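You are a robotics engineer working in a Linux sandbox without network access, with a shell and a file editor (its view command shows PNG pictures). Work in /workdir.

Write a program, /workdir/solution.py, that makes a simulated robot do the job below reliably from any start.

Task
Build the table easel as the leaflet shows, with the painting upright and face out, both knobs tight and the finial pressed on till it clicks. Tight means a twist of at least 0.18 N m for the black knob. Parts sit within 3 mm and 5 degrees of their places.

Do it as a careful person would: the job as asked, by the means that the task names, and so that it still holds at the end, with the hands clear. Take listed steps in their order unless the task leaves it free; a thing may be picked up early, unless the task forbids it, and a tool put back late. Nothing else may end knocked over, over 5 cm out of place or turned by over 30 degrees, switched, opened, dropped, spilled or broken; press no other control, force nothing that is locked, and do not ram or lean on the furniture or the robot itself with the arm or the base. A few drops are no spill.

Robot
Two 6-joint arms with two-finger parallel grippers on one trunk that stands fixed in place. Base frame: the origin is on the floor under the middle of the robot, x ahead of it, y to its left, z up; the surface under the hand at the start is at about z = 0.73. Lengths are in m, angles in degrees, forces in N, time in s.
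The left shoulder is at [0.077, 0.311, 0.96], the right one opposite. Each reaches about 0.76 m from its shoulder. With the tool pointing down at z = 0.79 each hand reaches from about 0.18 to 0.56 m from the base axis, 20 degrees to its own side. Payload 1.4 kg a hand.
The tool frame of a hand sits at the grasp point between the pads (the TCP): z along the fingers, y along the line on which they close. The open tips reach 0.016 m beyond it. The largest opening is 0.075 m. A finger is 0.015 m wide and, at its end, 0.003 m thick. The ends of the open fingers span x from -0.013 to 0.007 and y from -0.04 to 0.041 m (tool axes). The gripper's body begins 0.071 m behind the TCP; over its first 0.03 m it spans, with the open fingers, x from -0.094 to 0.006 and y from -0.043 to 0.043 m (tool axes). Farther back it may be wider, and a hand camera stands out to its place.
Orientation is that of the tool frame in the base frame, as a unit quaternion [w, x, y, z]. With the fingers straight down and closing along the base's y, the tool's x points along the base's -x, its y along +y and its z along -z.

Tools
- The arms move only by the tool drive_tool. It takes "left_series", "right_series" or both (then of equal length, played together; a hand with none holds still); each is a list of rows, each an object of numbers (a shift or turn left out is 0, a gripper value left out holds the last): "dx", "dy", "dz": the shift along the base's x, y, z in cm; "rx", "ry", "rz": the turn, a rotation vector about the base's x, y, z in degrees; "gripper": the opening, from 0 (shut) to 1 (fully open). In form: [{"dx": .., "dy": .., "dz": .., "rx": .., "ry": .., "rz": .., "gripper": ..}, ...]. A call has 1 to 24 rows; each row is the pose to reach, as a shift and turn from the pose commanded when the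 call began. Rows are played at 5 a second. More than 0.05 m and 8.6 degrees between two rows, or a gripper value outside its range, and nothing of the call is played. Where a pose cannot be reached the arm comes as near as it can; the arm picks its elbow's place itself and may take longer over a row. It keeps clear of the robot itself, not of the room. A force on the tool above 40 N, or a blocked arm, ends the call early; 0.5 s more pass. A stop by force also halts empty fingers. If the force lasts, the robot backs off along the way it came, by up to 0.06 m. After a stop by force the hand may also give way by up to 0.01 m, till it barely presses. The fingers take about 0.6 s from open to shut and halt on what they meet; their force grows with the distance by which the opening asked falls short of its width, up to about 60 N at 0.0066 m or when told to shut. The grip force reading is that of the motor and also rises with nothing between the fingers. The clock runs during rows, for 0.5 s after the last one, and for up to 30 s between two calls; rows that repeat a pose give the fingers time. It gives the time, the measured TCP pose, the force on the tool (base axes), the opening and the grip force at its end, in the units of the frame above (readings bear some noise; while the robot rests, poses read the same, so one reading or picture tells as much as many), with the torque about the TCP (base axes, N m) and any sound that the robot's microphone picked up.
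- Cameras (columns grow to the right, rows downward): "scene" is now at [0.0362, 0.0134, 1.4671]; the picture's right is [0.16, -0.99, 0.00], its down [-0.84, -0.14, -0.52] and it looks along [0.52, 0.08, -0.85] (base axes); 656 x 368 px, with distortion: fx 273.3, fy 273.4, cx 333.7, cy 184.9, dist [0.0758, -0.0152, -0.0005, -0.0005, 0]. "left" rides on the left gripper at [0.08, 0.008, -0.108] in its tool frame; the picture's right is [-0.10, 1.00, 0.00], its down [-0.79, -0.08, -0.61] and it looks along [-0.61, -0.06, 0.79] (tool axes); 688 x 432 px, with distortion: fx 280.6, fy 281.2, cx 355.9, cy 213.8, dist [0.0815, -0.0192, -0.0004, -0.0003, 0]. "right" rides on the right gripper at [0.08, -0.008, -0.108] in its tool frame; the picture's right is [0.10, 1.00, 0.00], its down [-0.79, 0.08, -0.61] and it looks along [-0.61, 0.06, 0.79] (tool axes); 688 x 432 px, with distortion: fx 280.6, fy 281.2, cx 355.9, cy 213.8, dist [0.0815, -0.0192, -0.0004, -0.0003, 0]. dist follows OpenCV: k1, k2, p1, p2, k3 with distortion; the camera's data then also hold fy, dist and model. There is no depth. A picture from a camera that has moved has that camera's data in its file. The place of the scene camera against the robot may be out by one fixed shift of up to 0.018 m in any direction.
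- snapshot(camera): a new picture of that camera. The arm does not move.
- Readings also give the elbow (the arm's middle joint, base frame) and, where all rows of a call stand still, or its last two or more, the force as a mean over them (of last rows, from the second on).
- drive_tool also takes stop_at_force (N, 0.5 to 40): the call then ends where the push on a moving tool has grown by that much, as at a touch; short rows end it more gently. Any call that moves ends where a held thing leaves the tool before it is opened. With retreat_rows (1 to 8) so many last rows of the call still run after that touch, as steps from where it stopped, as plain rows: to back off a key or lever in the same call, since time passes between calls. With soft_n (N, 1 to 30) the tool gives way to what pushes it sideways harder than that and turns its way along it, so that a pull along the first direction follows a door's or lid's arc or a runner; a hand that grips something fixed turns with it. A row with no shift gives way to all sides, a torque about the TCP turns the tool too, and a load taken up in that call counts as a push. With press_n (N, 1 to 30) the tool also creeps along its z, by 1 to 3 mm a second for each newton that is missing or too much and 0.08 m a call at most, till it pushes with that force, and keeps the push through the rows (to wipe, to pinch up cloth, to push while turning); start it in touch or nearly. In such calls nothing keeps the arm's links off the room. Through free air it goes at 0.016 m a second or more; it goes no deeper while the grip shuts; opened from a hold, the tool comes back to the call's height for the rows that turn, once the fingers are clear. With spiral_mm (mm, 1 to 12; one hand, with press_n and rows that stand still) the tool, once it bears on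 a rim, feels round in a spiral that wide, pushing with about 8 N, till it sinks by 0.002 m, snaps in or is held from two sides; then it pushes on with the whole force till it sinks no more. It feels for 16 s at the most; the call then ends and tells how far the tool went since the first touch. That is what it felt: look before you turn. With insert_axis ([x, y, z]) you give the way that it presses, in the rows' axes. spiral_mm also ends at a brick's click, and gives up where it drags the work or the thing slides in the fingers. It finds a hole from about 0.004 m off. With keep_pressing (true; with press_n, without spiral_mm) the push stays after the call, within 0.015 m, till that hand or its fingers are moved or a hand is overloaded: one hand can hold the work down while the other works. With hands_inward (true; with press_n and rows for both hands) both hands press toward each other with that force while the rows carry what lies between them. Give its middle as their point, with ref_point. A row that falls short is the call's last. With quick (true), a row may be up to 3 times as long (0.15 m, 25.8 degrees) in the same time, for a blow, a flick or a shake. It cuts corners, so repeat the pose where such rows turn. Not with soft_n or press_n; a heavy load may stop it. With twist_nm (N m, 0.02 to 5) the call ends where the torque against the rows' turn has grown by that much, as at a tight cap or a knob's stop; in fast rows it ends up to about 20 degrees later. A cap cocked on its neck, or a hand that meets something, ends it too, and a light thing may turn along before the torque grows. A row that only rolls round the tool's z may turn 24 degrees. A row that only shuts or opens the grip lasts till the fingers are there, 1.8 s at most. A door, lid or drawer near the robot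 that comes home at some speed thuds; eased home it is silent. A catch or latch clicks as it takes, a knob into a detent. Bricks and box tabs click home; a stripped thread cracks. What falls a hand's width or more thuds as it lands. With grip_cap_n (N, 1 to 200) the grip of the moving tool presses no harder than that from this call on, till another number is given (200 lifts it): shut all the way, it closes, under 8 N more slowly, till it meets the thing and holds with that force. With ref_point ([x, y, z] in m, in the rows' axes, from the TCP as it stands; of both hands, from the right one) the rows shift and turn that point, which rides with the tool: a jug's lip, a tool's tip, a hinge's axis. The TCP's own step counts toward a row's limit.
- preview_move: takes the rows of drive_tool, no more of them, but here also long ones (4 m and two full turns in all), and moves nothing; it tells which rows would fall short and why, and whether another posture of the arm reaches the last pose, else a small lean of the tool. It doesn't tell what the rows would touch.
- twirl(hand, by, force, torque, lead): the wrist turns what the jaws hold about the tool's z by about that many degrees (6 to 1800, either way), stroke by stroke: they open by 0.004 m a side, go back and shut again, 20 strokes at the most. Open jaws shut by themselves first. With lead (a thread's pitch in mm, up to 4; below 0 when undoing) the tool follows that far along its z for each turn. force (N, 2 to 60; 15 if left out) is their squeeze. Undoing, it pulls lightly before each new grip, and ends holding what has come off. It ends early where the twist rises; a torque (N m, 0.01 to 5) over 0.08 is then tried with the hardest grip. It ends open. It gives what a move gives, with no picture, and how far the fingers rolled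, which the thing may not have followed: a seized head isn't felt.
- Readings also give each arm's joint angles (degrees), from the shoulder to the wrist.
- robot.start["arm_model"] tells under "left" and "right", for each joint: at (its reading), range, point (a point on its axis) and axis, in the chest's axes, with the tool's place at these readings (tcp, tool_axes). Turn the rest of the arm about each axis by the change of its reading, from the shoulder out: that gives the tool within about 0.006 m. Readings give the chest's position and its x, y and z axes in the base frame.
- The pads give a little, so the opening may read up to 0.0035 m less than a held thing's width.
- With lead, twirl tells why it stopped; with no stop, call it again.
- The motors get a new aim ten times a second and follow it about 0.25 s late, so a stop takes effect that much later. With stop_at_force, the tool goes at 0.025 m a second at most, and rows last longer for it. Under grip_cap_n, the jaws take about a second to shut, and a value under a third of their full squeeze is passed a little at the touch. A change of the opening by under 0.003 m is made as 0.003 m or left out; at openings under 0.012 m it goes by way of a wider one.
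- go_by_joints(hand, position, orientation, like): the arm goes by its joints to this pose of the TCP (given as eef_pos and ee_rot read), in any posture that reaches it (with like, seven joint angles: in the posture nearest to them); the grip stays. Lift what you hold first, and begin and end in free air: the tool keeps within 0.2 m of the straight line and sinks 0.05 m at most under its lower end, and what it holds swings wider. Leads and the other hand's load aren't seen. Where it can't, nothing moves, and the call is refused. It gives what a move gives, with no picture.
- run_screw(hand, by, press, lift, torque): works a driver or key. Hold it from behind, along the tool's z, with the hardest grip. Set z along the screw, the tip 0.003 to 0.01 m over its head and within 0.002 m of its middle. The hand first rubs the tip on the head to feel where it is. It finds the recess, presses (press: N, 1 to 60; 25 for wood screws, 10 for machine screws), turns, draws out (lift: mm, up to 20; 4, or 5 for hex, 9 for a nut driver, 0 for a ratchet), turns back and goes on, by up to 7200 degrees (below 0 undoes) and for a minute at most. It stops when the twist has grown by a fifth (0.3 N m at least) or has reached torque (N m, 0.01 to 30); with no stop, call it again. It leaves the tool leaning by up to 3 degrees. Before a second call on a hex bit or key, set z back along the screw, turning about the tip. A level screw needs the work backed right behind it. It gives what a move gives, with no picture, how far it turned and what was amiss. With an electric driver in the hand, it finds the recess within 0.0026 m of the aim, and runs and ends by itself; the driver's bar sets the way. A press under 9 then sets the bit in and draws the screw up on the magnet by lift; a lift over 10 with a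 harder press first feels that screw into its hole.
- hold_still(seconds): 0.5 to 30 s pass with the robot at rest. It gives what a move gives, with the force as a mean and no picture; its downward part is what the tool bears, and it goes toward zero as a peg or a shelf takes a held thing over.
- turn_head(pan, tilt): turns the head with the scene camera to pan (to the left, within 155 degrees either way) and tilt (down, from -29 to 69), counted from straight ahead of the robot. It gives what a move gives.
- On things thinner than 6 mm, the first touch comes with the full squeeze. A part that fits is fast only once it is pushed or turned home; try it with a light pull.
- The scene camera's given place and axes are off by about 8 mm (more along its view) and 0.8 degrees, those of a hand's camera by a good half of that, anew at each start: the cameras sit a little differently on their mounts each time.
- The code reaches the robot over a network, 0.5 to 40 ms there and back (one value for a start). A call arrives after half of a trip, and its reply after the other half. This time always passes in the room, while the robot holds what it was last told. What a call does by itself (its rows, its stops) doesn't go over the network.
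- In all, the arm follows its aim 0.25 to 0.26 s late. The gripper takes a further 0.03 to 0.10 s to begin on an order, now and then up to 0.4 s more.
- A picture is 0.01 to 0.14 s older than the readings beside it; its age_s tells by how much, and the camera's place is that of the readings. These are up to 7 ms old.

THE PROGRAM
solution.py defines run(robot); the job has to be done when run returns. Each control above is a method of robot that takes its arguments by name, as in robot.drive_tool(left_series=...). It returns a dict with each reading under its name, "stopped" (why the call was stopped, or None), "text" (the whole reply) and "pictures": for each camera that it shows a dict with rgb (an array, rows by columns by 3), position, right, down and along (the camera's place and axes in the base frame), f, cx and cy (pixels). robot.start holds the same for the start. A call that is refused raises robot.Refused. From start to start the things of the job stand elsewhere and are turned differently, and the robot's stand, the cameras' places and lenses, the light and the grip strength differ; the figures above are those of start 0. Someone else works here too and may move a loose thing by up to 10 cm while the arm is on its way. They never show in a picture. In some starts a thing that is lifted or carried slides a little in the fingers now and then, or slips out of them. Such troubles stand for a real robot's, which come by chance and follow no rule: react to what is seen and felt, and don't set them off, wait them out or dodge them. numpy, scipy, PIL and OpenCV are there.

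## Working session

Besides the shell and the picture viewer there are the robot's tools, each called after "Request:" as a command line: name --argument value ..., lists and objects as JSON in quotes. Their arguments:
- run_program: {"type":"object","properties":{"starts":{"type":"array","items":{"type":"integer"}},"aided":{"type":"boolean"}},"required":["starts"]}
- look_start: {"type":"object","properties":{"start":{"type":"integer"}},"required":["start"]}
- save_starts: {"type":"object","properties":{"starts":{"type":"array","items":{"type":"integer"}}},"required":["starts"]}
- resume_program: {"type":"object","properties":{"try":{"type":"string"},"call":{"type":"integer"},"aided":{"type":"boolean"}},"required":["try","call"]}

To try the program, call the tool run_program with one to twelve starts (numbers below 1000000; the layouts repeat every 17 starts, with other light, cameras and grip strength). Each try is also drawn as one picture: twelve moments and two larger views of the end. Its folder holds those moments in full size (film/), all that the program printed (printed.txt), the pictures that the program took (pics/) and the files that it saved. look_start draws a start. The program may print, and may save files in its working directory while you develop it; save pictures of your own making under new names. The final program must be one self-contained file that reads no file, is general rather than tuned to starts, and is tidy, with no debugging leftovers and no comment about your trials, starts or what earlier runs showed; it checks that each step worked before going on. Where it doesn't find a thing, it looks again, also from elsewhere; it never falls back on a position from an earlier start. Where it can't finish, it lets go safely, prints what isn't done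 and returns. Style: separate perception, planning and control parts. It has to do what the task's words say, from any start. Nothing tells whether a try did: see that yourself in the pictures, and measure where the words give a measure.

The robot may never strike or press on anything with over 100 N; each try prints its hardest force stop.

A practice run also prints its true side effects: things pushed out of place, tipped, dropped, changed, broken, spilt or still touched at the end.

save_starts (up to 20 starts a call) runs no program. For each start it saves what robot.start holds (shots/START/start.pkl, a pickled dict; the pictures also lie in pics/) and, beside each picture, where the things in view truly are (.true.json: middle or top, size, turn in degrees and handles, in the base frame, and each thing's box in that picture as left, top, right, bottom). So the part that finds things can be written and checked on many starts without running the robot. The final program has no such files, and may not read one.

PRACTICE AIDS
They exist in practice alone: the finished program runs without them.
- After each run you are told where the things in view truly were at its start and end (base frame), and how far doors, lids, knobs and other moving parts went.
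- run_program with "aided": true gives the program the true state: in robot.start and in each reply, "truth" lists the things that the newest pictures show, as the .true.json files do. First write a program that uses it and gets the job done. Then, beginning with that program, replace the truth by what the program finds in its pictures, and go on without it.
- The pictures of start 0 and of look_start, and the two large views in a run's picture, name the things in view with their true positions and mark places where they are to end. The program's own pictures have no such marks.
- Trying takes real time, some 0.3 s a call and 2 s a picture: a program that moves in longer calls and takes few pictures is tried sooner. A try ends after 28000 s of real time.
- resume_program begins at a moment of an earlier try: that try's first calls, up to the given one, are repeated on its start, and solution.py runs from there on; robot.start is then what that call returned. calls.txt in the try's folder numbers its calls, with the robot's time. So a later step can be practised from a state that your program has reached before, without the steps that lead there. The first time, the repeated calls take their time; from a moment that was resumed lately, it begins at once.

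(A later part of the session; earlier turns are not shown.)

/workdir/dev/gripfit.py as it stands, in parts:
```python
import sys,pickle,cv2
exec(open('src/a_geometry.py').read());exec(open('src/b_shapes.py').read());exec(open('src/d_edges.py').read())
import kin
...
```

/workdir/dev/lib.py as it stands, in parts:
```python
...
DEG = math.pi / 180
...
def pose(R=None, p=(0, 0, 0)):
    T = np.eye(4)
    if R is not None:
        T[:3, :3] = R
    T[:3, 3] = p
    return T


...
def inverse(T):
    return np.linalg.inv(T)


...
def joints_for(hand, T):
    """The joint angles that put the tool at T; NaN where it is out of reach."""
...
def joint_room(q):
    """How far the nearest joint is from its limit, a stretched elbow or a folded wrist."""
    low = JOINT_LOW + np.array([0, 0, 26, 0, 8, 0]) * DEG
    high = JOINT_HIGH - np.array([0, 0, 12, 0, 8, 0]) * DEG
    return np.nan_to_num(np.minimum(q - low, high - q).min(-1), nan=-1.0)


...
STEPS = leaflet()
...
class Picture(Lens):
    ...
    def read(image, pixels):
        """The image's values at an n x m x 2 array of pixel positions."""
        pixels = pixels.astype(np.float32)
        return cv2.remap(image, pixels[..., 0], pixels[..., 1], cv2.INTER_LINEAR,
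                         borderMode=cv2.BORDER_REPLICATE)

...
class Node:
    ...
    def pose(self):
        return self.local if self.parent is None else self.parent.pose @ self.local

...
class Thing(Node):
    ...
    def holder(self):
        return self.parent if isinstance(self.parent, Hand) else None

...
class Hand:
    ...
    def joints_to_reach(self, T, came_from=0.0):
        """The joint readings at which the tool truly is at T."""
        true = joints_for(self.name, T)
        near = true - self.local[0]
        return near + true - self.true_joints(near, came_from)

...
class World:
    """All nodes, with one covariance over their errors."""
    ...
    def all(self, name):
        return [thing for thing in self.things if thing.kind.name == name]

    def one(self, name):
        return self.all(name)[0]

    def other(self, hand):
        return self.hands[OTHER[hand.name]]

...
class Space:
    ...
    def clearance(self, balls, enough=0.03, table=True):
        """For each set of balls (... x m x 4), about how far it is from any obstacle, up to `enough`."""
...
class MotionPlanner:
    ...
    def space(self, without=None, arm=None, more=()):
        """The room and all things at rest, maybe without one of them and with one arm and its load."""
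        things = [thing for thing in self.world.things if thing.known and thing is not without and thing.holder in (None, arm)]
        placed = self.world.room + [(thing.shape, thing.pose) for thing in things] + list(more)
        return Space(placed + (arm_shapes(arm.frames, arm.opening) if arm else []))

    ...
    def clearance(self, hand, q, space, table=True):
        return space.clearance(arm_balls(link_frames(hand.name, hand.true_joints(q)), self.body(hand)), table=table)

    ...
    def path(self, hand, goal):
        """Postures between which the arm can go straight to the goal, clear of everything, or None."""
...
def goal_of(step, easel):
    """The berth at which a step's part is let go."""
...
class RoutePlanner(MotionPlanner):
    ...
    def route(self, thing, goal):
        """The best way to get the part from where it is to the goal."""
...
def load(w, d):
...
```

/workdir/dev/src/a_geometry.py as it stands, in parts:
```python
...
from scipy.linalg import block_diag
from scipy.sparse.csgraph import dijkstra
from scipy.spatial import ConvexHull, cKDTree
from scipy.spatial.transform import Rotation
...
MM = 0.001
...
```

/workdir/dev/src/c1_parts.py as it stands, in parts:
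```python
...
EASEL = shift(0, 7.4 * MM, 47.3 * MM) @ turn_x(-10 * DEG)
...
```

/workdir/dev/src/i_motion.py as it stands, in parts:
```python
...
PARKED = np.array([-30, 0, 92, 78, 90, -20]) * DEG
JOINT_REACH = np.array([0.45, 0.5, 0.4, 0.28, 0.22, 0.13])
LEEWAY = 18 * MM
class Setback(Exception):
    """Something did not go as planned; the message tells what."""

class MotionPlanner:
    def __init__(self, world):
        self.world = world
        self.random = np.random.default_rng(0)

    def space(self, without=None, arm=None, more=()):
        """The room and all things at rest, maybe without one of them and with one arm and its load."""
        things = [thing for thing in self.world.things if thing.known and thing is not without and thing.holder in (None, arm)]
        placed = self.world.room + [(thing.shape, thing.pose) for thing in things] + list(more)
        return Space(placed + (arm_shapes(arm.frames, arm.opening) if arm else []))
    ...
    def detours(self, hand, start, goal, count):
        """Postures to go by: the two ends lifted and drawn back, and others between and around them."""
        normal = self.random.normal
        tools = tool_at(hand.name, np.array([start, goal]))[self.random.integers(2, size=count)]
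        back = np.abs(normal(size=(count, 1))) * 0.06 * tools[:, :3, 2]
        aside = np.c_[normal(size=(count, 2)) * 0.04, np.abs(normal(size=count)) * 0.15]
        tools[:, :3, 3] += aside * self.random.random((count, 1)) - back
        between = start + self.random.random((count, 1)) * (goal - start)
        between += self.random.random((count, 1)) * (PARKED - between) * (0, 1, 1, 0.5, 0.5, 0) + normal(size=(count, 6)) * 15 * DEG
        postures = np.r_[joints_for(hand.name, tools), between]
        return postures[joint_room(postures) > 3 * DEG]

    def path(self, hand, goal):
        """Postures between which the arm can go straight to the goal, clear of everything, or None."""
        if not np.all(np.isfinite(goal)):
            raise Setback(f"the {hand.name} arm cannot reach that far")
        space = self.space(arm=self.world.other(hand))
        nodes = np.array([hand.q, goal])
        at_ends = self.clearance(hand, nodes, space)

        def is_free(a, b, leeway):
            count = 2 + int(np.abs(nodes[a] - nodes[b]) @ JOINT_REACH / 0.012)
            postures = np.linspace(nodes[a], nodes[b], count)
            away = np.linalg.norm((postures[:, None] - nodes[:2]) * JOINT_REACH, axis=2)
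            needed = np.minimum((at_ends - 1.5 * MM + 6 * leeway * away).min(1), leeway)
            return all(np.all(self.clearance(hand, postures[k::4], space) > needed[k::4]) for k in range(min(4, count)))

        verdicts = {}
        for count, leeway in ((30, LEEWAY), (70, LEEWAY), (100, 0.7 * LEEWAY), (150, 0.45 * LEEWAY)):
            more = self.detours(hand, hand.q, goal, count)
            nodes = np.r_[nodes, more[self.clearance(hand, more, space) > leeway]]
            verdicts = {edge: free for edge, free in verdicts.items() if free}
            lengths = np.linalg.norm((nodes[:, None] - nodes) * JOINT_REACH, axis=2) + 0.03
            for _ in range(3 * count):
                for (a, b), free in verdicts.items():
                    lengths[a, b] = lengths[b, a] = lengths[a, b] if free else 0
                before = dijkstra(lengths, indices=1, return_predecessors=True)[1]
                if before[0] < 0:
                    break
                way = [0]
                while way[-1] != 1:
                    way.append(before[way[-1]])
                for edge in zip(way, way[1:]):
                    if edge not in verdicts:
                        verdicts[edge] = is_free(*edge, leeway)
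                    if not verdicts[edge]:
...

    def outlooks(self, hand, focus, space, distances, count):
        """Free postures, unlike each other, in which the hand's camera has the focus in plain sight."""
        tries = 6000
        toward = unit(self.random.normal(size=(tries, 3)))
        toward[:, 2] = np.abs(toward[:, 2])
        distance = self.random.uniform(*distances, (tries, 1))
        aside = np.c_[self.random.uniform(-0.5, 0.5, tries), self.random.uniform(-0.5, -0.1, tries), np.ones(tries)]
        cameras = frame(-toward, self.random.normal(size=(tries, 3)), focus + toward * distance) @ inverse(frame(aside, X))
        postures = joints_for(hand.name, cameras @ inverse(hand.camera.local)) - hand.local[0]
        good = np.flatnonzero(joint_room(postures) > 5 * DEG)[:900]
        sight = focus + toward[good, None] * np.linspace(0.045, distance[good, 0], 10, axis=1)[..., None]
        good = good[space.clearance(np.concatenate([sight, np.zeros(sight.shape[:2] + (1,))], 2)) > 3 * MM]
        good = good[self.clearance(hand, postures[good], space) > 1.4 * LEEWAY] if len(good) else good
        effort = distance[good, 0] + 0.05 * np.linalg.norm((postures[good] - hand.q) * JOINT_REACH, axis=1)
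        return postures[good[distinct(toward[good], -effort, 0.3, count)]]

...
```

```bash
cd /workdir/dev; cat src/k_rig.py src/l_skills.py src/m_fitting.py
```

```text
# ======================================================================
# Control, part 1: moving the soft arms, and keeping the belief up to date
# ======================================================================

STIFFNESS = np.array([80, 80, 80, 10, 10, 10.0])
FRICTION = np.array([0.3, 0.3, 0.45, 0.75, 0.75, 0.78]) * DEG
FRICTION_PER_NM = np.array([0, 0.125, 0.11, 0.3, 0.8, 0]) * DEG
DROOP = np.array([-0.05, 0.2, -0.3, 0.1, 0, -0.1]) * DEG
ROWS_PER_CALL = 24
ROW_SHIFT, ROW_TURN = 0.047, 8.2 * DEG


def eased(rows):
    """Fractions of a way that takes that many rows at full speed, with a soft start and stop."""
    k = np.arange(max(2, math.ceil(rows + 2.1)))
    speed = np.minimum(np.minimum(k + 0.6, k[::-1] + 0.4), 2.5)
    return np.cumsum(speed) / speed.sum()


def rows_between(tools, shift_per_row, turn_per_row):
    """How many rows each step along a series of poses takes."""
    steps = inverse(tools[:-1]) @ tools[1:]
    return np.maximum(np.linalg.norm(steps[:, :3, 3], axis=1) / shift_per_row,
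                      Rotation.from_matrix(steps[:, :3, :3]).magnitude() / turn_per_row)


def directions(start, postures):
    """For each posture of a series, which way (-1 to 1) each joint is going."""
    way, ways = np.zeros(6), []
    for step in np.diff(np.r_[[start], postures], axis=0):
        way = np.clip(way + step / (0.15 * DEG), -1, 1)
        ways.append(way)
    return np.array(ways)


class Rig:
    """Sends the robot's calls. Each command leads its joint by the friction, which is learnt on the way."""

    def __init__(self, robot, world):
        self.robot, self.world = robot, world
        self.trim = {hand: np.zeros((2, 6)) for hand in world.hands.values()}
        self.take_in(robot.start)
        self.aim = {hand: hand.q for hand in world.hands.values()}

    def take_in(self, reply):
        for name, hand in self.world.hands.items():
            q = joints_for(name, from_quaternion(reply[f"{name}_ee_rot"], reply[f"{name}_eef_pos"]))
            moved = np.zeros(6) if hand.q is None else q - hand.q
            self.world.arm_moved(hand, q, np.clip(hand.came_from + moved / (0.12 * DEG), -1, 1))
            hand.opening = reply[f"{name}_grip_width"]
        self.reply = reply

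    def lead(self, hand, postures, ways):
        torques = gravity_torques(hand.name, postures, hand.load)
        sag = (torques - gravity_torques(hand.name, postures)) / STIFFNESS
        up, down = self.trim[hand]
        return ways * (FRICTION + FRICTION_PER_NM * np.abs(torques) + (up - down) / 2) + DROOP + (up + down) / 2 - sag

    def send(self, hand, aims, opening=None, **options):
        """Plays a series of joint commands, in as many rows and calls as it takes."""
        aims = np.r_[[self.aim[hand]], aims]
        counts = rows_between(tool_at(hand.name, aims), ROW_SHIFT, ROW_TURN).astype(int) + 1
        aims = np.concatenate([np.linspace(a, b, n + 1)[1:] for a, b, n in zip(aims, aims[1:], counts)])
        for part in np.array_split(aims, math.ceil(len(aims) / ROWS_PER_CALL)):
            start, tools = tool_at(hand.name, self.aim[hand]), tool_at(hand.name, part)
            turns = Rotation.from_matrix(tools[:, :3, :3] @ start[:3, :3].T).as_rotvec(degrees=True)
            rows = [dict(zip(("dx", "dy", "dz", "rx", "ry", "rz"), row))
                    for row in np.c_[(tools[:, :3, 3] - start[:3, 3]) * 100, turns].tolist()]
            if opening is not None:
                rows[0]["gripper"] = float(np.clip(opening / FULL_OPENING, 0, 1))
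            self.take_in(self.robot.drive_tool(**{f"{hand.name}_series": rows}, **options))
            self.aim[hand] = part[-1]
            if self.reply["stopped"]:
                self.aim[hand] = hand.q
                raise Setback(f"the {hand.name} arm was stopped: {self.reply['stopped']}")

    def follow(self, hand, postures, push=None, opening=None, free=True):
        """Goes through the postures; `push` is a force and a torque (tool axes) to bear on something at the end."""
        if not np.all(np.isfinite(postures)):
            raise Setback(f"the {hand.name} arm cannot reach that far")
        play, start = hand.local[3], hand.q
        ways = directions(start + hand.came_from * play, postures)
        came_from = np.where(np.abs(ways) > 0.9, ways, hand.came_from)
        postures = postures - came_from * play
        postures, ways = np.r_[[start], postures, postures[-1:]], np.r_[0.7 * ways[1:2], ways, ways[-1:]]
        aims = postures + self.lead(hand, postures, ways)
        if push is not None:
            aims[-2:] += jacobian(hand.name, postures[-1]).T @ push / STIFFNESS
        self.send(hand, aims, opening)
        moved = (np.abs(hand.q - start) > 0.25 * DEG) & (np.abs(ways[-1]) > 0.9)
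        hand.came_from = np.where(moved, ways[-1], hand.came_from)
        miss = postures[-1] - hand.q
        TRACE.append(("move", hand.name, start, postures, aims, hand.q, free, self.reply))  # DEV
        if free:
            self.trim[hand] += 0.45 * np.clip(miss, -DEG, DEG) * np.array([ways[-1] > 0.9, ways[-1] < -0.9])

    def travel(self, hand, path, opening=None):
        """Goes straight from posture to posture."""
        postures = []
        for a, b in zip(np.r_[[hand.q], path], path):
            fine = np.linspace(a, b, 21)
            rows = np.r_[0, np.cumsum(np.maximum(rows_between(tool_at(hand.name, fine), 0.04, 7 * DEG), np.abs(b - a).max() / (180 * DEG)))]
            postures += [a + t * (b - a) for t in np.interp(eased(rows[-1]) * rows[-1], rows, np.linspace(0, 1, 21))]
        self.follow(hand, np.array(postures), opening=opening)

    def line(self, hand, goal, speed=0.05, **options):
        """Takes the tool straight to a pose."""
        start = hand.pose
        rows = rows_between(np.array([start, goal]), speed / 5, 4 * DEG)[0]
        self.follow(hand, hand.joints_to_reach(np.array([blend(start, goal, t) for t in eased(rows)])), **options)

    def grip(self, hand, opening):
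        self.send(hand, [self.aim[hand]], opening)

    def picture(self, name):
        return Picture(self.robot.snapshot(camera=name)["pictures"][name])
# ======================================================================
# Control, part 2: looking, taking, passing and putting down
# ======================================================================

# How a part may lie in the fingers (tool axes): just taken, after a move, and after a slip.
FRESH_GRIP = spread((0.8, 0.25, 0.8), (0.5, 1.5, 0.5))
CARRIED = spread((0.3, 0.05, 0.3), (0.15, 0.5, 0.15))
SLIPPED = spread((4, 0.3, 4), (1.5, 7, 1.5))


def on_a_level(T, shift_mm, turn_deg, height_mm=0.0, tilt_deg=0.0):
    """The covariance of a pose that may be off mainly along the table."""
    return spread_at(T, pose(None, T[:3, 3]), spread((shift_mm, shift_mm, height_mm), (tilt_deg, tilt_deg, turn_deg)))


class Handling:
    def __init__(self, world, rig, planner):
        self.world, self.rig, self.planner = world, rig, planner

    def go(self, hand, posture, opening=None):
        """Takes a hand to a posture; the other arm makes room if it has to."""
        other = self.world.other(hand)
        gap = self.planner.clearance(hand, posture, Space(arm_shapes(other.frames, other.opening)), table=False)
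        path = self.planner.path(hand, posture) if gap > LEEWAY or self.world.held_by(other) else None
        if path is None and not self.world.held_by(other):
            self.park(other)
            path = self.planner.path(hand, posture)
        if path is None:
            raise Setback(f"the {hand.name} arm has no free way")
        self.rig.travel(hand, path, opening)
        self.shake(self.world.held_by(hand), CARRIED)

    def park(self, hand):
        """Takes a hand out of the way, after the other one if that blocks it."""
        for mover in (hand, self.world.other(hand), hand):
            if np.abs(hand.q - PARKED).max() < 5 * DEG:
                return
            path = self.planner.path(mover, PARKED)
            if path is not None:
                self.rig.travel(mover, path)
                self.shake(self.world.held_by(mover), CARRIED)

    def shake(self, thing, covariance):
        if thing:
            self.world.loosen(thing, spread_at(thing.pose, thing.parent.pose, covariance))

    def look(self, hand, wanted=()):
        """Takes a picture with a hand's camera; tells whether all the wanted things are where they are believed to be."""
        view = View(self.world, self.rig.picture(hand.name), hand.camera)
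        TRACE.append(("look", hand.name, dump(self.world), [self.world.things.index(t) for t in wanted], self.rig.robot.count))  # DEV
        before = [inverse(view.pose) @ t.pose for t in wanted]  # DEV
        if self.world.doubt(hand.camera, hand)[1, 1] > (0.4 * MM) ** 2:
            view.match_fingers()
        near = [thing for thing in self.world.things
                if thing.known and np.linalg.norm(thing.middle - view.pose[:3, 3]) < 0.4 + thing.shape.radius]
        found = view.match(near)
        for thing in wanted:
            if thing.holder and found.get(thing) is False:
                self.shake(thing, SLIPPED)
                found.update(view.match([thing]))
        note("  look", hand.name, "#%d" % self.rig.robot.count, sum(found.values()), "bad:", [t.kind.name for t in found if not found[t]], [(t.kind.name, found.get(t), six(step_between(b, inverse(view.pose) @ t.pose))) for t, b in zip(wanted, before)])  # DEV
        return all(found.get(thing) for thing in wanted)

    def reach(self, hand, goal, tolerance, speed=0.04):
        """Takes the tool straight to a pose, and once more if it comes to rest too far off."""
        for _ in range(3):
            self.rig.line(hand, goal, speed)
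            note("  reach", six(step_between(goal, hand.pose)))  # DEV
            if np.linalg.norm(hand.pose[:3, 3] - goal[:3, 3]) < tolerance:
                break

    def take(self, hand, thing, grasp):
        """Takes a part from where it rests, or from the other hand."""
        giver, tool, width = thing.holder, grasp.tool[0], grasp.width[0]
        self.go(hand, hand.joints_to_reach(thing.pose @ tool @ shift(z=-BACK_OFF)), width + TAKING_SLACK)
        for back in (BACK_OFF, 0.6 * BACK_OFF):
            if not giver:
                self.world.loosen(thing, on_a_level(thing.pose, 0.7, 0.5, 0.3, 0.5))
            if not self.look(hand, [thing]):
                raise Missing(thing)
            self.rig.line(hand, thing.pose @ tool @ shift(z=0.4 * BACK_OFF - back))
        self.reach(hand, thing.pose @ tool, 1.3 * MM)
        off = step_between(hand.pose, thing.pose @ tool) * (1, 0, 1, 0, 1, 0)
        self.rig.grip(hand, max(0.0, width - thing.kind.squeeze))
        note("  grip", hand.opening, width, self.rig.reply[hand.name + "_finger_force"])  # DEV
        if not -4.5 * MM < hand.opening - width < 2.5 * MM:
            self.rig.grip(hand, width + TAKING_SLACK)
            self.rig.line(hand, hand.pose @ shift(z=-BACK_OFF))
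            raise Missing(thing)
        T = hand.pose @ nudge(off) @ inverse(tool)
        if giver:
            self.open_and_withdraw(giver, thing.width)
        self.world.put(thing, T, spread_at(T, hand.pose, FRESH_GRIP), hand, hand)
        thing.width, thing.place, hand.load = width, None, thing.kind.mass
        if not giver:
            self.rig.line(hand, shift(*resting(T, thing.kind).clear) @ hand.pose)
        self.look(hand, [thing])

    def open_and_withdraw(self, hand, width):
        self.rig.grip(hand, width + LEAVING_SLACK)
        hand.load = 0.0
        self.rig.line(hand, hand.pose @ shift(z=-BACK_OFF))

    def pass_over(self, thing, route):
        giver = thing.holder
        self.go(giver, giver.joints_to_reach(route.pose @ inverse(thing.local)))
        self.look(giver, [thing])
        self.take(self.world.other(giver), thing, route.next_grasp)

    def put_down(self, thing, spot):
        hand = thing.holder
        self.go(hand, hand.joints_to_reach(shift(z=0.03) @ spot @ inverse(thing.local)))
        self.look(hand, [thing])
        self.rig.line(hand, shift(z=8 * MM) @ spot @ inverse(thing.local))
        self.rig.line(hand, shift(z=-2.5 * MM) @ spot @ inverse(thing.local), 0.02, free=False)
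        off = step_between(pose(None, thing.middle), pose(None, thing.middle) @ pose(thing.pose[:3, :3] @ spot[:3, :3].T))
        x, y, _ = thing.middle - apply(spot, thing.shape.middle)
        T = shift(x, y) @ spot @ turn(spot[2, :3] * off[5])
        note("  put down", six(step_between(T, thing.pose)))  # DEV
        self.world.put(thing, T, on_a_level(T, 2, 2, 0.5, 0.3))
        self.open_and_withdraw(hand, thing.width)
        if not self.look(hand, [thing]):
            raise Missing(thing)

    def bring(self, thing, goal):
        """Gets the part into a hand that can put it at the goal; gives the look-alike pose that it will have there."""
        for _ in range(7):
            route = self.planner.route(thing, goal)
            note(" route", thing.kind.name, "%.1f" % route.cost, route.hand.name, route.then, (route.grasp.tool[0, :3, 3] * 1e3).round(), route.grasp.tool[0, :3, 2].round(2), route.grasp.tool[0, :3, 1].round(2), route.pose[:3, 3].round(3))  # DEV
            if not thing.holder:
                self.park(self.world.other(route.hand))
                self.take(route.hand, thing, route.grasp)
            elif route.then == "other hand":
                self.pass_over(thing, route)
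            elif route.then == "table":
                self.put_down(thing, route.pose)
            else:
                return route.pose
        raise Setback(f"no way was found to hold the {thing.kind.name} right")


class Missing(Setback):
    def __init__(self, thing):
        super().__init__(f"the {thing.kind.name} is not where it was")
        self.thing = thing
# ======================================================================
# Control, part 3: fitting a held part into its place
# ======================================================================

HOVER = 6 * MM


class Fitting:
    """One step of the leaflet, from the moment at which a hand holds the part the right way."""

    def __init__(self, handling, step, thing):
        self.handling, self.world, self.rig, self.planner = handling, handling.world, handling.rig, handling.planner
        self.step, self.thing, self.hand = step, thing, thing.holder
        self.watcher = self.world.other(self.hand)
        self.hosts = [self.world.at(host) for host in step.hosts]

    def part_at(self, height):
        """Where the part belongs at that height over its place, as its hosts now stand."""
        poses = np.array([host.pose @ inverse(host.place.place) @ self.step.lifted(height) for host in self.hosts])
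        if len(poses) == 1:
            return poses[0]
        ends = transform_each(poses, self.step.tips)
        return frame(poses[:, :3, 2].sum(0), ends[1] - ends[0], ends.mean(0)) @ shift(*-self.step.tips.mean(0))

    def tool_at(self, height):
        return self.part_at(height) @ inverse(self.thing.local)

    @property
    def out(self):
        return unit(self.part_at(1.0)[:3, 3] - self.part_at(0.0)[:3, 3])

    @property
    def height(self):
        return np.max((apply(self.thing.pose, self.step.tips) - apply(self.part_at(0), self.step.tips)) @ self.out)

    @property
    def offsets(self):
        """How far each tip is beside its way."""
        off = apply(self.thing.pose, self.step.tips) - apply(self.part_at(self.height), self.step.tips)
        return off - np.outer(off @ self.out, self.out)

    def report(self, tag):  # DEV
        R = self.world.at(STEPS[0]).pose[:3, :3] @ EASEL[:3, :3]  # DEV
        note("  %s height %.1f off" % (tag, self.height * 1e3), (self.offsets @ R * 1e3).round(1).tolist(), "rot", (R.T @ self.thing.pose[:3, :3] @ step_between(self.part_at(0), self.thing.pose)[3:] / DEG).round(1), "sd %.2f" % (self.doubt_measure()(self.world.cov) * 1e3), "F", self.rig.reply[self.hand.name + "_wrist_force"])  # DEV

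    def doubt_measure(self):
        """A function that tells from a covariance how well the tips are known against the hosts."""
        slopes = np.concatenate([
            self.world.slope(self.thing, host, frame(self.out, (0.6, 0.7, 0.4), tip))[:3] * [[1], [1], [0.5]]
            for host, tip in zip(itertools.cycle(self.hosts), apply(self.thing.pose, self.step.tips))])
        return lambda covariance: math.sqrt(np.trace(slopes @ covariance @ slopes.T) / len(self.step.tips))

    def glance(self):
        """Looks with each camera that can tell something from where it is."""
        nodes, doubt = [self.thing] + self.hosts, self.doubt_measure()
        for hand in (self.hand, self.watcher):
            if doubt(View(self.world, hand.lens, hand.camera).promise(nodes)) < 0.85 * doubt(self.world.cov):
                self.handling.look(hand, nodes)
        self.report("seen")  # DEV

    def inspect(self, enough):
        """Takes the other hand round till its pictures show the part well enough against its hosts."""
        nodes, doubt = [self.thing] + self.hosts, self.doubt_measure()
        tools = np.array([self.tool_at(0) @ shift(z=-BACK_OFF), self.tool_at(0), self.tool_at(self.step.travel / 2)])
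        sweep = [pair for q in joints_for(self.hand.name, tools) if np.all(np.isfinite(q))
                 for pair in arm_shapes(link_frames(self.hand.name, q), self.hand.opening)]
        for _ in range(3):
            if doubt(self.world.cov) < enough:
                break
            focus = apply(self.thing.pose, self.step.tips).mean(0)
            posture, left = self.planner.best_outlook(self.watcher, nodes, focus, doubt, self.planner.space(arm=self.hand, more=sweep))
            note("  outlook %.2f -> %.2f" % (doubt(self.world.cov) * 1e3, left * 1e3))  # DEV
            if left > doubt(self.world.cov) or posture is self.watcher.q:
                break
            self.handling.go(self.watcher, posture)
            self.handling.look(self.watcher, nodes)
            self.report("seen")  # DEV

    def move(self, height, speed=0.025, free=False, **options):
        self.rig.line(self.hand, self.tool_at(height), speed, free=free, **options)
        self.report("move to %.1f:" % (height * 1e3))  # DEV

    def touched(self):
        """After a touch the part may sit otherwise in the fingers, and the base may have shifted."""
        self.handling.shake(self.thing, 2 * CARRIED)
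        base = self.world.at(STEPS[0])
        self.world.loosen(base, on_a_level(base.pose, 0.3, 0.2))

    def approach(self):
        travel = self.step.travel
        self.handling.go(self.hand, self.hand.joints_to_reach(self.tool_at(travel + STAND_OFF)))
        self.move(travel + 2 * HOVER, free=True)
        self.glance()
        self.inspect(0.45 * MM)

    def enter(self, depth):
        """Taps till the part goes in."""
        travel = self.step.travel
        for _ in range(8):
            self.move(travel + HOVER, free=True)
            self.move(travel - depth)
            self.touched()
            self.glance()
            if self.height < travel - 0.5 * depth:
                return
            self.inspect(0.6 * MM)
            self.move(travel + 2 * HOVER, free=True)
        raise Setback(f"the {self.step.name} does not go in")

    def slide_home(self):
        for k in range(5):
            self.move(-(2 + k) * MM, 0.05)
            self.touched()
            self.glance()
            self.inspect(1.0 * MM)
            if self.height < 1.2 * MM:
                return
        raise Setback(f"the {self.step.name} does not go home")

    def let_go(self):
        base, thing = self.world.at(STEPS[0]), self.thing
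        home = self.part_at(0) @ inverse(self.step.lifted(0)) @ self.step.place
        self.world.put(thing, home, spread(1.5, 0.7), base, base)
        thing.place = self.step
        self.handling.open_and_withdraw(self.hand, thing.width)
        for hand in (self.hand, self.watcher):
            self.handling.look(hand, [thing])
        note("  placed", six(step_between(base.pose @ EASEL @ self.step.place, thing.pose)))  # DEV

    def run(self):
        self.approach()
        self.enter(min(7 * MM, self.step.travel))
        self.slide_home()
        self.let_go()
```

```bash
cd /workdir/dev; cat build.py devtail.py exp1.py r1.py tools.py sheet.py; ls ../runs/012_start0 | head -40
```

```text
"""build.py: lib.py only | build.py exp.py [cp.pkl]: dev solution | build.py final: clean solution"""
import glob,sys,py_compile,os,zlib,base64
os.chdir('/workdir/dev')
src=''.join(open(f).read().rstrip('\n')+'\n\n\n' for f in sorted(glob.glob('src/*.py'))).rstrip('\n')+'\n'
tail='\n\n'+open('devtail.py').read()
open('lib.py','w').write(src+tail);py_compile.compile('lib.py',doraise=True)
a=sys.argv[1:]
if a==['final']:
    import re
    out=''.join(l for l in src.splitlines(True) if not l.rstrip().endswith('# DEV'))
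    out=re.sub(r'\n\n\n(?=    )','\n\n',out);out=re.sub(r'\n{4,}','\n\n\n',out)
elif a:
    cp=[f for f in a if f.endswith('.pkl')]
    out=src+tail+'\nRESUME=%r\n'%(base64.b64encode(zlib.compress(open(cp[0],'rb').read())) if cp else None)+''.join('\n\n'+open(f).read() for f in a if f.endswith('.py'))
if a: open('../solution.py','w').write(out);py_compile.compile('../solution.py',doraise=True)
print(src.count('\n'),'lines')
import pickle, base64, zlib, time, traceback
np.set_printoptions(precision=2, suppress=True, linewidth=200)
TRACE = []
CLOCK = [0.0]
def note(*a): print("%6.1f" % CLOCK[0], *a, flush=True)
def six(d): return "[%.1f %.1f %.1f|%.1f %.1f %.1f]" % (*(d[:3] * 1e3), *(d[3:] / DEG))
def dump(w):
    idx = lambda n: None if n is None else w.nodes.index(n)
    return dict(cov=w.cov.copy(), local=[None if n.local is None else n.local.copy() for n in w.nodes], parent=[idx(getattr(n, "parent", None)) for n in w.nodes],
                things=[(None if t.place is None else STEPS.index(t.place), t.width) for t in w.things],
                hands={k: (h.q, h.came_from, h.opening, h.load, dict(h.lens.__dict__)) for k, h in w.hands.items()},
                room=[([s.corners for s in sh.solids], T) for sh, T in w.room[1:]])
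def load(w, d):
    w.cov = d["cov"].copy()
    for n, l, p in zip(w.nodes, d["local"], d["parent"]):
        n.local = l
        if not isinstance(n, Hand): n.parent = None if p is None else w.nodes[p]
    for t, (p, wd) in zip(w.things, d["things"]): t.place, t.width = None if p is None else STEPS[p], wd
    for k, h in w.hands.items():
        h.q, h.came_from, h.opening, h.load, L = d["hands"][k]; h.lens = Lens.__new__(Lens); h.lens.__dict__.update(L)
    w.room = w.room[:1]
    for cs, T in d["room"]:
        sh = Shape(); sh.solids = [Solid(c, hull_planes(c), []) for c in cs]; w.room.append((sh, T))
    return w
class Proxy:
    def __init__(s, r): s._r = r; s.start = r.start; s.Refused = r.Refused; s.count = 0; s.truth = r.start.get("truth")
    def __getattr__(s, k):
        def f(*a, **kw):
            r = getattr(s._r, k)(*a, **kw); s.count += 1; CLOCK[0] = r.get("clock", CLOCK[0])
            if r.get("truth"): s.truth = r["truth"]; TRACE.append(("truth", s.count, r["truth"]))
            snd = [l for l in r.get("text", "").split("\n") if "sound" in l.lower() or "heard" in l.lower() or "click" in l.lower() or "thud" in l.lower()]
            if snd: note("  SOUND", snd)
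            return r
        return f
def checkpoint(rig, tag, **more):
    pickle.dump(dict(world=dump(rig.world), aim={h.name: a for h, a in rig.aim.items()}, trim={h.name: a for h, a in rig.trim.items()}, count=rig.robot.count, **more), open("cp%04d.pkl" % rig.robot.count, "wb"))
    note("CHECKPOINT", rig.robot.count, tag)
def resume(rig):
    d = pickle.loads(zlib.decompress(base64.b64decode(RESUME))); load(rig.world, d["world"]); rig.robot.count = d["count"]
    for k, h in rig.world.hands.items(): rig.aim[h], rig.trim[h] = d["aim"][k], d["trim"][k]
    return d
def save_trace():
    for t in TRACE:
        if t[0] == "look": t[2]["cov"] = t[2]["cov"].astype(np.float64)
        if t[0] == "move": t[7].pop("pictures", None); t[7].pop("truth", None)
    pickle.dump(TRACE, open("trace.pkl", "wb"))
NAMES={'easel base':'base','easel upright':'upright','easel mast':'mast','stop peg':'peg','easel ledge':'ledge','landscape painting':'painting','canvas holder':'holder','top rail':'rail','brass collar':'collar','black knob':'knob','walnut finial':'finial'}
def truth_pose(t):
    n=NAMES[t['name']];k=KINDS[n];R=turn_z(t['yaw']*DEG)
    if n in('upright','mast','peg'):R=R@turn_x(-90*DEG)
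    if n=='holder':R=R@turn_y(math.pi)
    if n=='finial':R=R@turn_x(-82*DEG)
    return shift(*t['centre'])@R@shift(*-k.shape.middle)
SITE=shift(0.37,0.05,TABLE_Z)@turn_z(200*DEG)
def setup(robot):
    robot=Proxy(robot);w=World()
    rig=Rig(robot,w);P=RoutePlanner(w);H=Handling(w,rig,P)
    if RESUME: resume(rig);return robot,w,rig,P,H
    for k,h in w.hands.items(): h.lens=Lens(robot.start['pictures'][k])
    out=[(NAMES[t['name']],truth_pose(t)) for t in robot.truth if t['name'] in NAMES]
    out=[(n,T@turn_z(math.pi)@at_mm(0,16,0) if n=='holder' and False else T) for n,T in out]
    m=next(T for n,T in out if n=='mast');p=next(T for n,T in out if n=='painting')
    c=apply(m,(-0.0185,0,0.1195));out.append(('tray',shift(c[0],c[1],TABLE_Z)@turn_z(heading(m))))
    c=apply(p,(0,-0.1,0));out.append(('board',shift(c[0],c[1],TABLE_Z)@turn_z(heading(p)+math.pi/2)))
    for n,T in out:
        if n=='holder': T=shift(*apply(T,KINDS[n].shape.middle))@pose(T[:3,:3])@turn_z(HFLIP)@shift(*-KINDS[n].shape.middle)
        t=next(t for t in w.all(n) if not t.known);w.put(t,T,on_a_level(T,1.5,1,0.5,0.3))
    for k,h in w.hands.items():
        for focus in ([(0.5,0.4,0.74),(0.5,0.15,0.74)] if k=='left' else [(0.5,-0.3,0.74),(0.5,-0.1,0.74)]):
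            for q in P.outlooks(h,np.array(focus),P.space(arm=w.other(h)),(0.25,0.3),4)[::3]:
                H.go(h,q);H.look(h)
        H.park(h);note(h.local/DEG)
    checkpoint(rig,'surveyed')
    return robot,w,rig,P,H
HFLIP=math.pi
def do_step(w,rig,P,H,st):
    note('STEP',st.name)
    t=next(t for t in w.all(st.kind.name) if not t.place)
    t=next((x for x in w.all(st.kind.name) if x.holder),t)
    if not st.hosts:
        H.put_down(t,H.bring(t,resting(SITE,st.kind)));t.place=st
    else:
        goal=goal_of(st,w.one('base').pose@EASEL);T=H.bring(t,goal);w.relabel(t,inverse(T)@goal.pose)
        checkpoint(rig,'holding '+st.name) ;Fitting(H,st,t).run()
    truth_report(rig.robot,w);checkpoint(rig,st.name)

def truth_report(robot,w):
    T={}
    for t in TRACE:
        if t[0]=='truth':
            for x in t[2]: T.setdefault(x['name'],[]).append((t[1],x))
    b=T['easel base'][-1][1];B=shift(b['centre'][0],b['centre'][1],TABLE_Z)@turn_z(b['yaw']*DEG)@EASEL
    for x in robot.truth:
        p=apply(inverse(B),x['centre'])*1e3
        if abs(p[0])<100 and abs(p[1])<50 and 'base' not in x['name']: note('  truth',x['name'],p.round(1),x.get('yaw'),x.get('tilt'))
def run(robot):
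    try:
        robot,w,rig,P,H=setup(robot)
        for t in w.things:
            if t.place and t.place.hosts: w.put(t,w.one('base').pose@EASEL@t.place.place,spread(.5,.5),w.one('base'),w.one('base'))
        for st in STEPS[:7]:
            if not w.at(st): do_step(w,rig,P,H,st)
    except Exception: traceback.print_exc(file=__import__('sys').stdout)
    save_trace()
from lib import *
import pickle,json,time
from sheet import sheet
np.set_printoptions(precision=2,suppress=True,linewidth=170)
U6=np.r_[[1e3]*3,[1/DEG]*3]
NAMES={'easel base':'base','easel upright':'upright','easel mast':'mast','stop peg':'peg','easel ledge':'ledge','landscape painting':'painting','canvas holder':'holder','top rail':'rail','brass collar':'collar','black knob':'knob','walnut finial':'finial','fittings board':'board'}
def read_q(r,h): return joints_for(h,from_quaternion(r[h+'_ee_rot'],r[h+'_eef_pos']))
def truth_pose(t):
    n=NAMES[t['name']];k=KINDS[n];R=turn_z(t['yaw']*DEG)
    if n in('upright','mast','peg'):R=R@turn_x(-90*DEG)
    if n=='holder':R=R@turn_y(math.pi)@turn_z(0)
    if n=='finial':R=R@turn_x(-82*DEG)
    return shift(*t['centre'])@R@shift(*-k.shape.middle)
def draw(view,nodes=None,z=1.0,centre=None,size=None,gam=0.8,marks=None):
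    P=view.picture;w=view.world;nodes=nodes or [t for t in w.things if t.known]
    size=size or (int(P.width*z),int(P.height*z));c=np.array([P.width/2,P.height/2]) if centre is None else P.project(apply(inverse(view.pose),centre))
    s=-z if view.camera is not w.head else z
    M=np.array([[s,0,size[0]/2-s*c[0]],[0,s,size[1]/2-s*c[1]]]);im=cv2.warpAffine((255*(P.rgb[:,:,::-1]/255.)**gam).astype(np.uint8),M,size,flags=cv2.INTER_CUBIC)
    if nodes:
        E,S=view.render(nodes,4/max(1,z/1.5))
        for p,o in zip(E.pixel@M[:,:2].T+M[:,2],E.owner):
            ok=None if marks is None else marks.get(nodes[o])
            cv2.circle(im,tuple((p*16).astype(int)),12,(255,255,0) if ok is None else (0,255,0) if ok else (0,0,255),-1,cv2.LINE_AA,4)
    return im
import glob
NAMES['ribbed parts board']='tray'
def truth_things(s):
    d={}
    for f in sorted(glob.glob(f'/workdir/shots/{s}/pics/*.true.json')):
        for t in json.load(open(f))['things']: d[(t['name'],tuple(t['centre']))]=t
    return list(d.values())
def poses_from_truth(things):
    out=[(NAMES[t['name']],truth_pose(t)) for t in things if t['name'] in NAMES and NAMES[t['name']] not in('tray','board')]
    m=next(T for n,T in out if n=='mast');p=next(T for n,T in out if n=='painting')
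    c=apply(m,(0.0185*-1,0,0.1195));out.append(('tray',shift(c[0],c[1],TABLE_Z)@turn_z(heading(m))))
    c=apply(p,(0,-0.1,0));out.append(('board',shift(c[0],c[1],TABLE_Z)@turn_z(heading(p)+math.pi/2)))
    return out
def truth_world(s):
    w=World();st=pickle.load(open(f'/workdir/shots/{s}/start.pkl','rb'))
    for h in HANDS:
        w.arm_moved(w.hands[h],PARKED.copy(),np.zeros(6));w.hands[h].lens=Lens(st['pictures'][h])
    for n,T in poses_from_truth(truth_things(s)):
        t=next(t for t in w.all(n) if not t.known);w.put(t,T,spread(1,.5))
    return w
import sys,pickle,cv2,numpy as np
def sheet(ims,path,cols=4,scale=0.5,labels=None):
    out=[]
    for i,im in enumerate(ims):
        im=cv2.resize(im,None,fx=scale,fy=scale,interpolation=cv2.INTER_AREA if scale<1 else cv2.INTER_CUBIC)
        if labels is not None: cv2.putText(im,str(labels[i]),(4,16),0,0.55,(0,255,255),1,cv2.LINE_AA)
        out.append(im)
    H=max(o.shape[0] for o in out);W=max(o.shape[1] for o in out)
    out=[cv2.copyMakeBorder(o,0,H-o.shape[0],0,W-o.shape[1],0) for o in out]
    while len(out)%cols: out.append(out[0]*0)
    cv2.imwrite(path,np.vstack([np.hstack(out[i:i+cols]) for i in range(0,len(out),cols)]))
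calls.txt
cp0018.pkl
cp0036.pkl
cp0046.pkl
cp0067.pkl
cp0080.pkl
cp0106.pkl
cp0130.pkl
film
film.png
pics
printed.txt
solution.py
trace.pkl
```

Request:
resume_program --try "012_start0" --call 106 --aided true

```text
start 0: the program ran to its end; ended at 203 s after 10 calls; force stops 0; side effects: te post is still touched; picture: runs/013_start0/film.png
truly, at the start (base frame, m): easel base middle [0.535, 0.11, 0.756], turned -178.0 degrees; easel upright middle [0.531, 0.245, 0.752], turned -91.0 degrees; stop peg middle [0.433, -0.109, 0.749], turned -90.0 degrees; brass collar middle [0.539, -0.242, 0.74], turned -20.0 degrees; easel upright middle [0.532, 0.299, 0.752], turned -91.0 degrees; stop peg middle [0.433, -0.159, 0.749], turned -90.0 degrees; brass collar middle [0.565, -0.194, 0.74], turned -63.0 degrees; easel mast middle [0.534, 0.355, 0.752], turned -91.0 degrees; easel ledge middle [0.539, 0.519, 0.754], turned 26.0 degrees; top rail middle [0.529, 0.418, 0.751], turned -1.0 degrees; landscape painting middle [0.533, -0.309, 0.791], turned 180.0 degrees; canvas holder middle [0.63, -0.139, 0.746], turned 90.0 degrees; black knob middle [0.592, -0.267, 0.744], turned -49.0 degrees; black knob middle [0.436, -0.248, 0.744], turned -159.0 degrees; walnut finial middle [0.399, -0.396, 0.741], turned 69.0 degrees; red team shirt middle [0.516, -0.489, 0.765], its own corners (two of the hem, then the upper outer ends) [[0.436, -0.483, 0.732], [0.515, -0.463, 0.731], [0.534, -0.587, 0.731], [0.456, -0.416, 0.733]], the middle of its top edge [0.608, -0.541, 0.732], 18% lying open
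truly, at the end (base frame, m): easel base middle [0.376, 0.048, 0.756], turned -160.0 degrees; easel upright middle [0.446, 0.048, 0.869], turned -160.0 degrees; stop peg middle [0.433, -0.109, 0.749], turned -90.0 degrees; brass collar middle [0.539, -0.242, 0.74], turned -20.0 degrees; easel upright middle [0.531, 0.299, 0.78], turned -91.0 degrees; stop peg middle [0.433, -0.159, 0.749], turned -90.0 degrees; brass collar middle [0.565, -0.194, 0.74], turned -63.0 degrees; easel mast middle [0.384, 0.025, 0.87], turned -160.0 degrees; easel ledge middle [0.539, 0.519, 0.754], turned 26.0 degrees; top rail middle [0.529, 0.418, 0.751], turned -1.0 degrees; landscape painting middle [0.533, -0.309, 0.791], turned 180.0 degrees; canvas holder middle [0.63, -0.139, 0.746], turned 90.0 degrees; black knob middle [0.592, -0.267, 0.744], turned -49.0 degrees; black knob middle [0.436, -0.248, 0.744], turned -159.0 degrees; walnut finial middle [0.399, -0.396, 0.741], turned 69.0 degrees; ribbed parts board middle [0.528, 0.373, 0.737], turned -91.0 degrees
   0.0 STEP right upright
   0.0  route upright 3.9 left other hand [ -0.  -7. 101.] [0.   0.99 0.13] [-1.  0. -0.] [ 0.27 -0.12  0.8 ]
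 194.7   look left #109 5 bad: [] [('upright', True, '[-0.2 0.4 -0.3|-0.0 -0.0 -0.0]')]
 196.6   look left #111 5 bad: [] [('upright', True, '[-0.4 -0.1 0.0|0.0 0.0 0.0]')]
 200.2   reach [0.9 0.2 -0.2|-0.1 0.5 0.1]
 201.1   grip 0.0212 0.022 59.8
 203.2   look left #116 5 bad: [] [('upright', True, '[0.1 0.8 -0.2|0.3 -0.1 -0.0]')]
 203.2  route upright 3.5 left other hand [  0.  -7. 100.] [0.   0.99 0.12] [-1. -0.  0.] [ 0.27 -0.12  0.8 ]
Traceback (most recent call last):
  File "solution.py", line 2259, in run
    if not w.at(st): do_step(w,rig,P,H,st)
                     ~~~~~~~^^^^^^^^^^^^^^
  File "solution.py", line 2238, in do_step
    goal=goal_of(st,w.one('base').pose@EASEL);T=H.bring(t,goal);w.relabel(t,inverse(T)@goal.pose)
                                                ~~~~~~~^^^^^^^^
  File "solution.py", line 2002, in bring
    self.pass_over(thing, route)
    ~~~~~~~~~~~~~~^^^^^^^^^^^^^^
  File "solution.py", line 1974, in pass_over
    self.go(giver, giver.joints_to_reach(route.pose @ inverse(thing.local)))
    ~~~~~~~^^^^^^^^^^^^^^^^^^^^^^^^^^^^^^^^^^^^^^^^^^^^^^^^^^^^^^^^^^^^^^^^^
  File "solution.py", line 1897, in go
    raise Setback(f"the {hand.name} arm has no free way")
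<run_path>.Setback: the left arm has no free way
```

```bash
cd /workdir/dev; cat > dbg1.py <<'EOF'
from tools import *
import sys
tr=pickle.load(open('../runs/013_start0/trace.pkl','rb'))
looks=[t for t in tr if t[0]=='look']
w=load(World(),looks[-1][2]);P=RoutePlanner(w)
th=next(t for t in w.things if t.holder);h=th.holder
goal=goal_of(STEPS[3],w.one('base').pose@EASEL)
t0=time.time();r=P.route(th,goal);print(time.time()-t0,r.then,r.pose)
q=h.joints_to_reach(r.pose@inverse(th.local));print(q/DEG,h.q/DEG,w.other(h).q/DEG)
sp=P.space(arm=w.other(h));print(P.clearance(h,np.array([h.q,q]),sp))
t0=time.time();p=P.path(h,q);print(time.time()-t0,None if p is None else p/DEG)
print([ (t.kind.name,t.holder and t.holder.name) for t in w.things if t.holder])
EOF
python dbg1.py
```

```text
0.7226178646087646 other hand [[-0.91  0.19  0.37  0.27]
 [-0.34 -0.85 -0.41 -0.12]
 [ 0.24 -0.5   0.83  0.8 ]
 [ 0.    0.    0.    1.  ]]
[ 54.96  25.91 120.83 -34.36  70.94   7.77] [-0.11 50.14 76.14 45.11 89.41 -0.07] [-30.03  -0.54  92.31  78.16  89.87 -19.88]
[0.03 0.03]
5.267580032348633 None
[('upright', 'left')]
```

View /workdir/runs/013_start0/film.png

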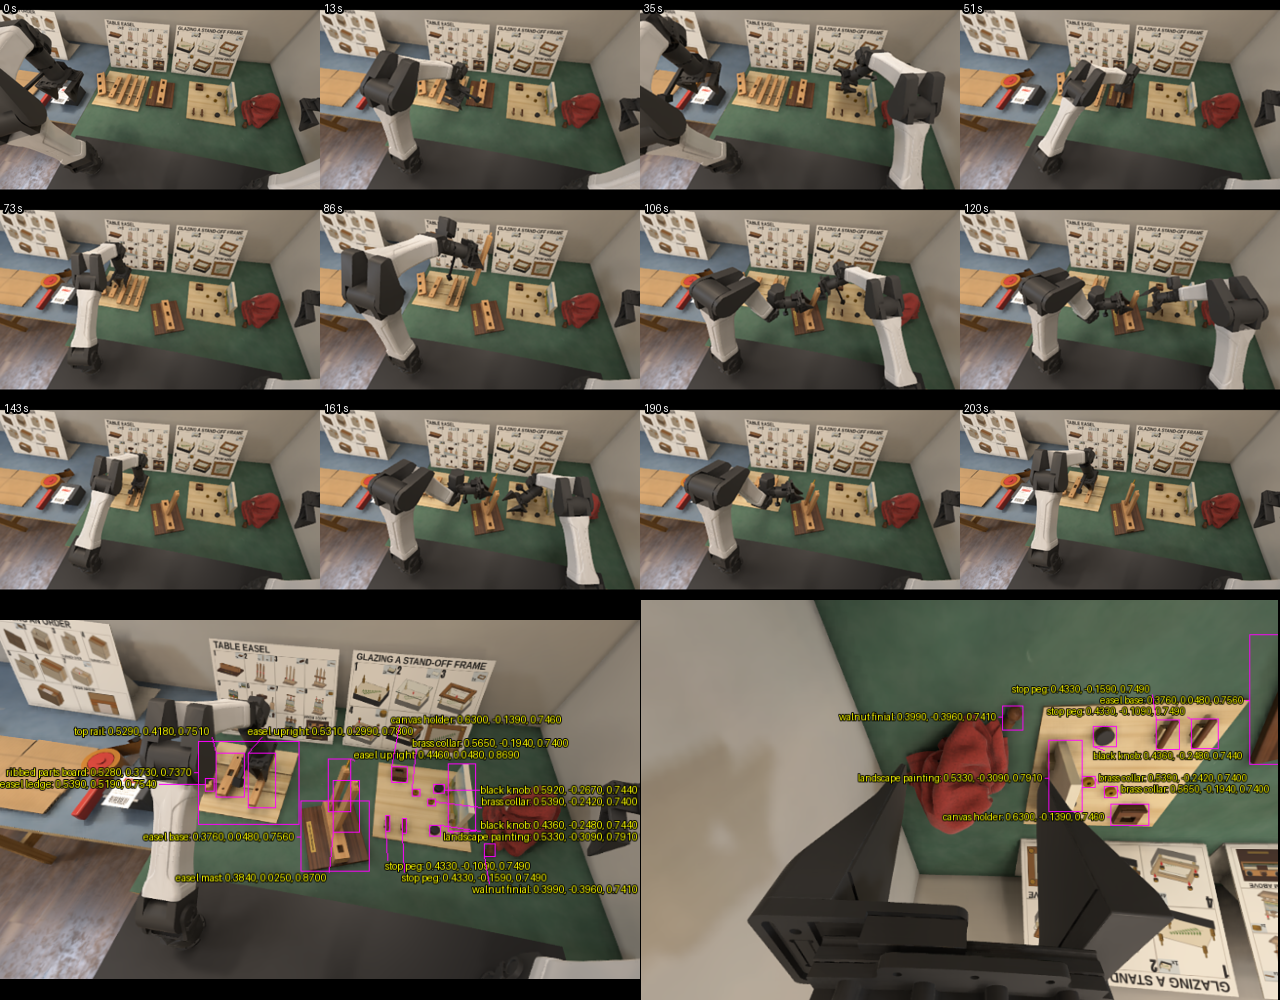

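```bash
cd /workdir/dev; python - <<'EOF'
import re
s=open('src/i_motion.py').read()
a=s.index('    def path(self, hand, goal):');b=s.index('    def outlooks(')
new='''    def path(self, hand, goal):
        """Postures between which the arm can go straight to the goal, clear of everything, or None."""
        if not np.all(np.isfinite(goal)):
            raise Setback(f"the {hand.name} arm cannot reach that far")
        space = self.space(arm=self.world.other(hand))
        ends = np.array([hand.q, goal])
        at_ends = self.clearance(hand, ends, space)

        def advance(a, b, leeway):
            """The farthest posture on the straight way from a to b that the arm gets to."""
            postures = np.linspace(a, b, 2 + int(np.abs(a - b) @ JOINT_REACH / 0.012))
            away = np.linalg.norm((postures[:, None] - ends) * JOINT_REACH, axis=2)
            needed = np.minimum((at_ends - 1.5 * MM + 5 * leeway * away).min(1), leeway)
            for k in range(0, len(postures), 14):
                blocked = self.clearance(hand, postures[k:k + 14], space) <= needed[k:k + 14]
                if blocked.any():
                    return postures[max(k + blocked.argmax() - 3, 0)]
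            return b

        for count, leeway in ((40, 1.5 * LEEWAY), (150, LEEWAY), (200, 0.7 * LEEWAY), (300, 0.45 * LEEWAY)):
            way = join_trees(ends, self.detours(hand, *ends, count), functools.partial(advance, leeway=leeway))
            if way is not None:
                return straightened(way, lambda a, b: advance(a, b, leeway) is b)[1:]
        return None

'''
s=s[:a]+new+s[b:]
s=s.replace('''class MotionPlanner:
''','''def join_trees(ends, targets, advance):
    """Grows a tree of ways from each end toward the targets, till they meet; gives the whole way."""
    trees = [[[end]] for end in ends]

    def grow(tree, target):
        way = tree[np.linalg.norm(([way[-1] for way in tree] - target) * JOINT_REACH, axis=1).argmin()]
        tree.append(way + [advance(way[-1], target)])
        return tree[-1]

    for k, target in enumerate([ends[1], *targets]):
        first = grow(trees[k % 2], target)
        second = grow(trees[1 - k % 2], first[-1])
        if second[-1] is first[-1]:
            return (first + second[-2::-1])[::1 - 2 * (k % 2)]
    return None


def straightened(way, is_free):
    """Leaves out corners of a way, and draws the others in."""
    way = list(way)
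    for share in (0.5, 0.25, 0.25, 0.0):
        k = 1
        while k < len(way) - 1:
            if is_free(way[k - 1], way[k + 1]):
                del way[k]
                continue
            for pull in ((way[k - 1] + way[k + 1]) / 2, way[k - 1], way[k + 1]) if share else ():
                corner = way[k] + share * (pull - way[k])
                if is_free(way[k - 1], corner) and is_free(corner, way[k + 1]):
                    way[k] = corner
            k += 1
    return np.array(way)


class MotionPlanner:
''')
s=s.replace('''        postures = np.r_[joints_for(hand.name, tools), between]
        return postures[joint_room(postures) > 3 * DEG]''','''        postures = np.r_[joints_for(hand.name, tools), between]
        return self.random.permutation(postures[joint_room(postures) > 3 * DEG])''')
s=s.replace("np.abs(normal(size=count)) * 0.15]","np.abs(normal(size=count)) * 0.2]")
s=s.replace("between += self.random.random((count, 1)) * (PARKED - between) * (0, 1, 1, 0.5, 0.5, 0) + normal(size=(count, 6)) * 15 * DEG",
 "between += self.random.random((count, 1)) * (RAISED - between) * (0, 1, 1, 0.5, 0.5, 0) + normal(size=(count, 6)) * 18 * DEG")
s=s.replace("JOINT_REACH = ","RAISED = np.array([0, -20, 85, 55, 90, 0]) * DEG\nJOINT_REACH = ",1)
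open('src/i_motion.py','w').write(s)
s=open('src/a_geometry.py').read().replace("from scipy.sparse.csgraph import dijkstra\n","");open('src/a_geometry.py','w').write(s)
EOF
python build.py; cat >> dbg1.py <<'EOF'
for k in range(6):
    t0=time.time();p=P.path(h,q);print('%.1f'%(time.time()-t0),None if p is None else (len(p),np.linalg.norm(np.diff(np.r_[[h.q],p],axis=0)*JOINT_REACH,axis=1).sum().round(2),min(P.clearance(h,np.linspace(a,b,30),sp).min() for a,b in zip(np.r_[[h.q],p],p))))
EOF
python dbg1.py
```

```text
2169 lines
0.6441946029663086 other hand [[-0.91  0.19  0.37  0.27]
 [-0.34 -0.85 -0.41 -0.12]
 [ 0.24 -0.5   0.83  0.8 ]
 [ 0.    0.    0.    1.  ]]
[ 54.96  25.91 120.83 -34.36  70.94   7.77] [-0.11 50.14 76.14 45.11 89.41 -0.07] [-30.03  -0.54  92.31  78.16  89.87 -19.88]
[0.03 0.03]
0.1624455451965332 [[ 27.02  -2.18 102.15  22.3   80.4    7.19]
 [ 51.76  -7.84 115.11   5.56  67.98   6.45]
 [ 54.96  25.91 120.83 -34.36  70.94   7.77]]
[('upright', 'left')]
0.2 (3, np.float64(0.99), np.float32(0.027326424))
0.2 (3, np.float64(1.02), np.float32(0.027326424))
0.1 (2, np.float64(0.94), np.float32(0.027326424))
0.2 (3, np.float64(0.84), np.float32(0.027326424))
0.2 (3, np.float64(1.04), np.float32(0.027078006))
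0.2 (3, np.float64(1.03), np.float32(0.027326424))
```

```bash
cd /workdir/dev; sed -i 's/STEPS\[:7\]/STEPS[:12]/' r1.py; python build.py exp1.py r1.py ../runs/012_start0/cp0106.pkl
```

```text
2169 lines
```

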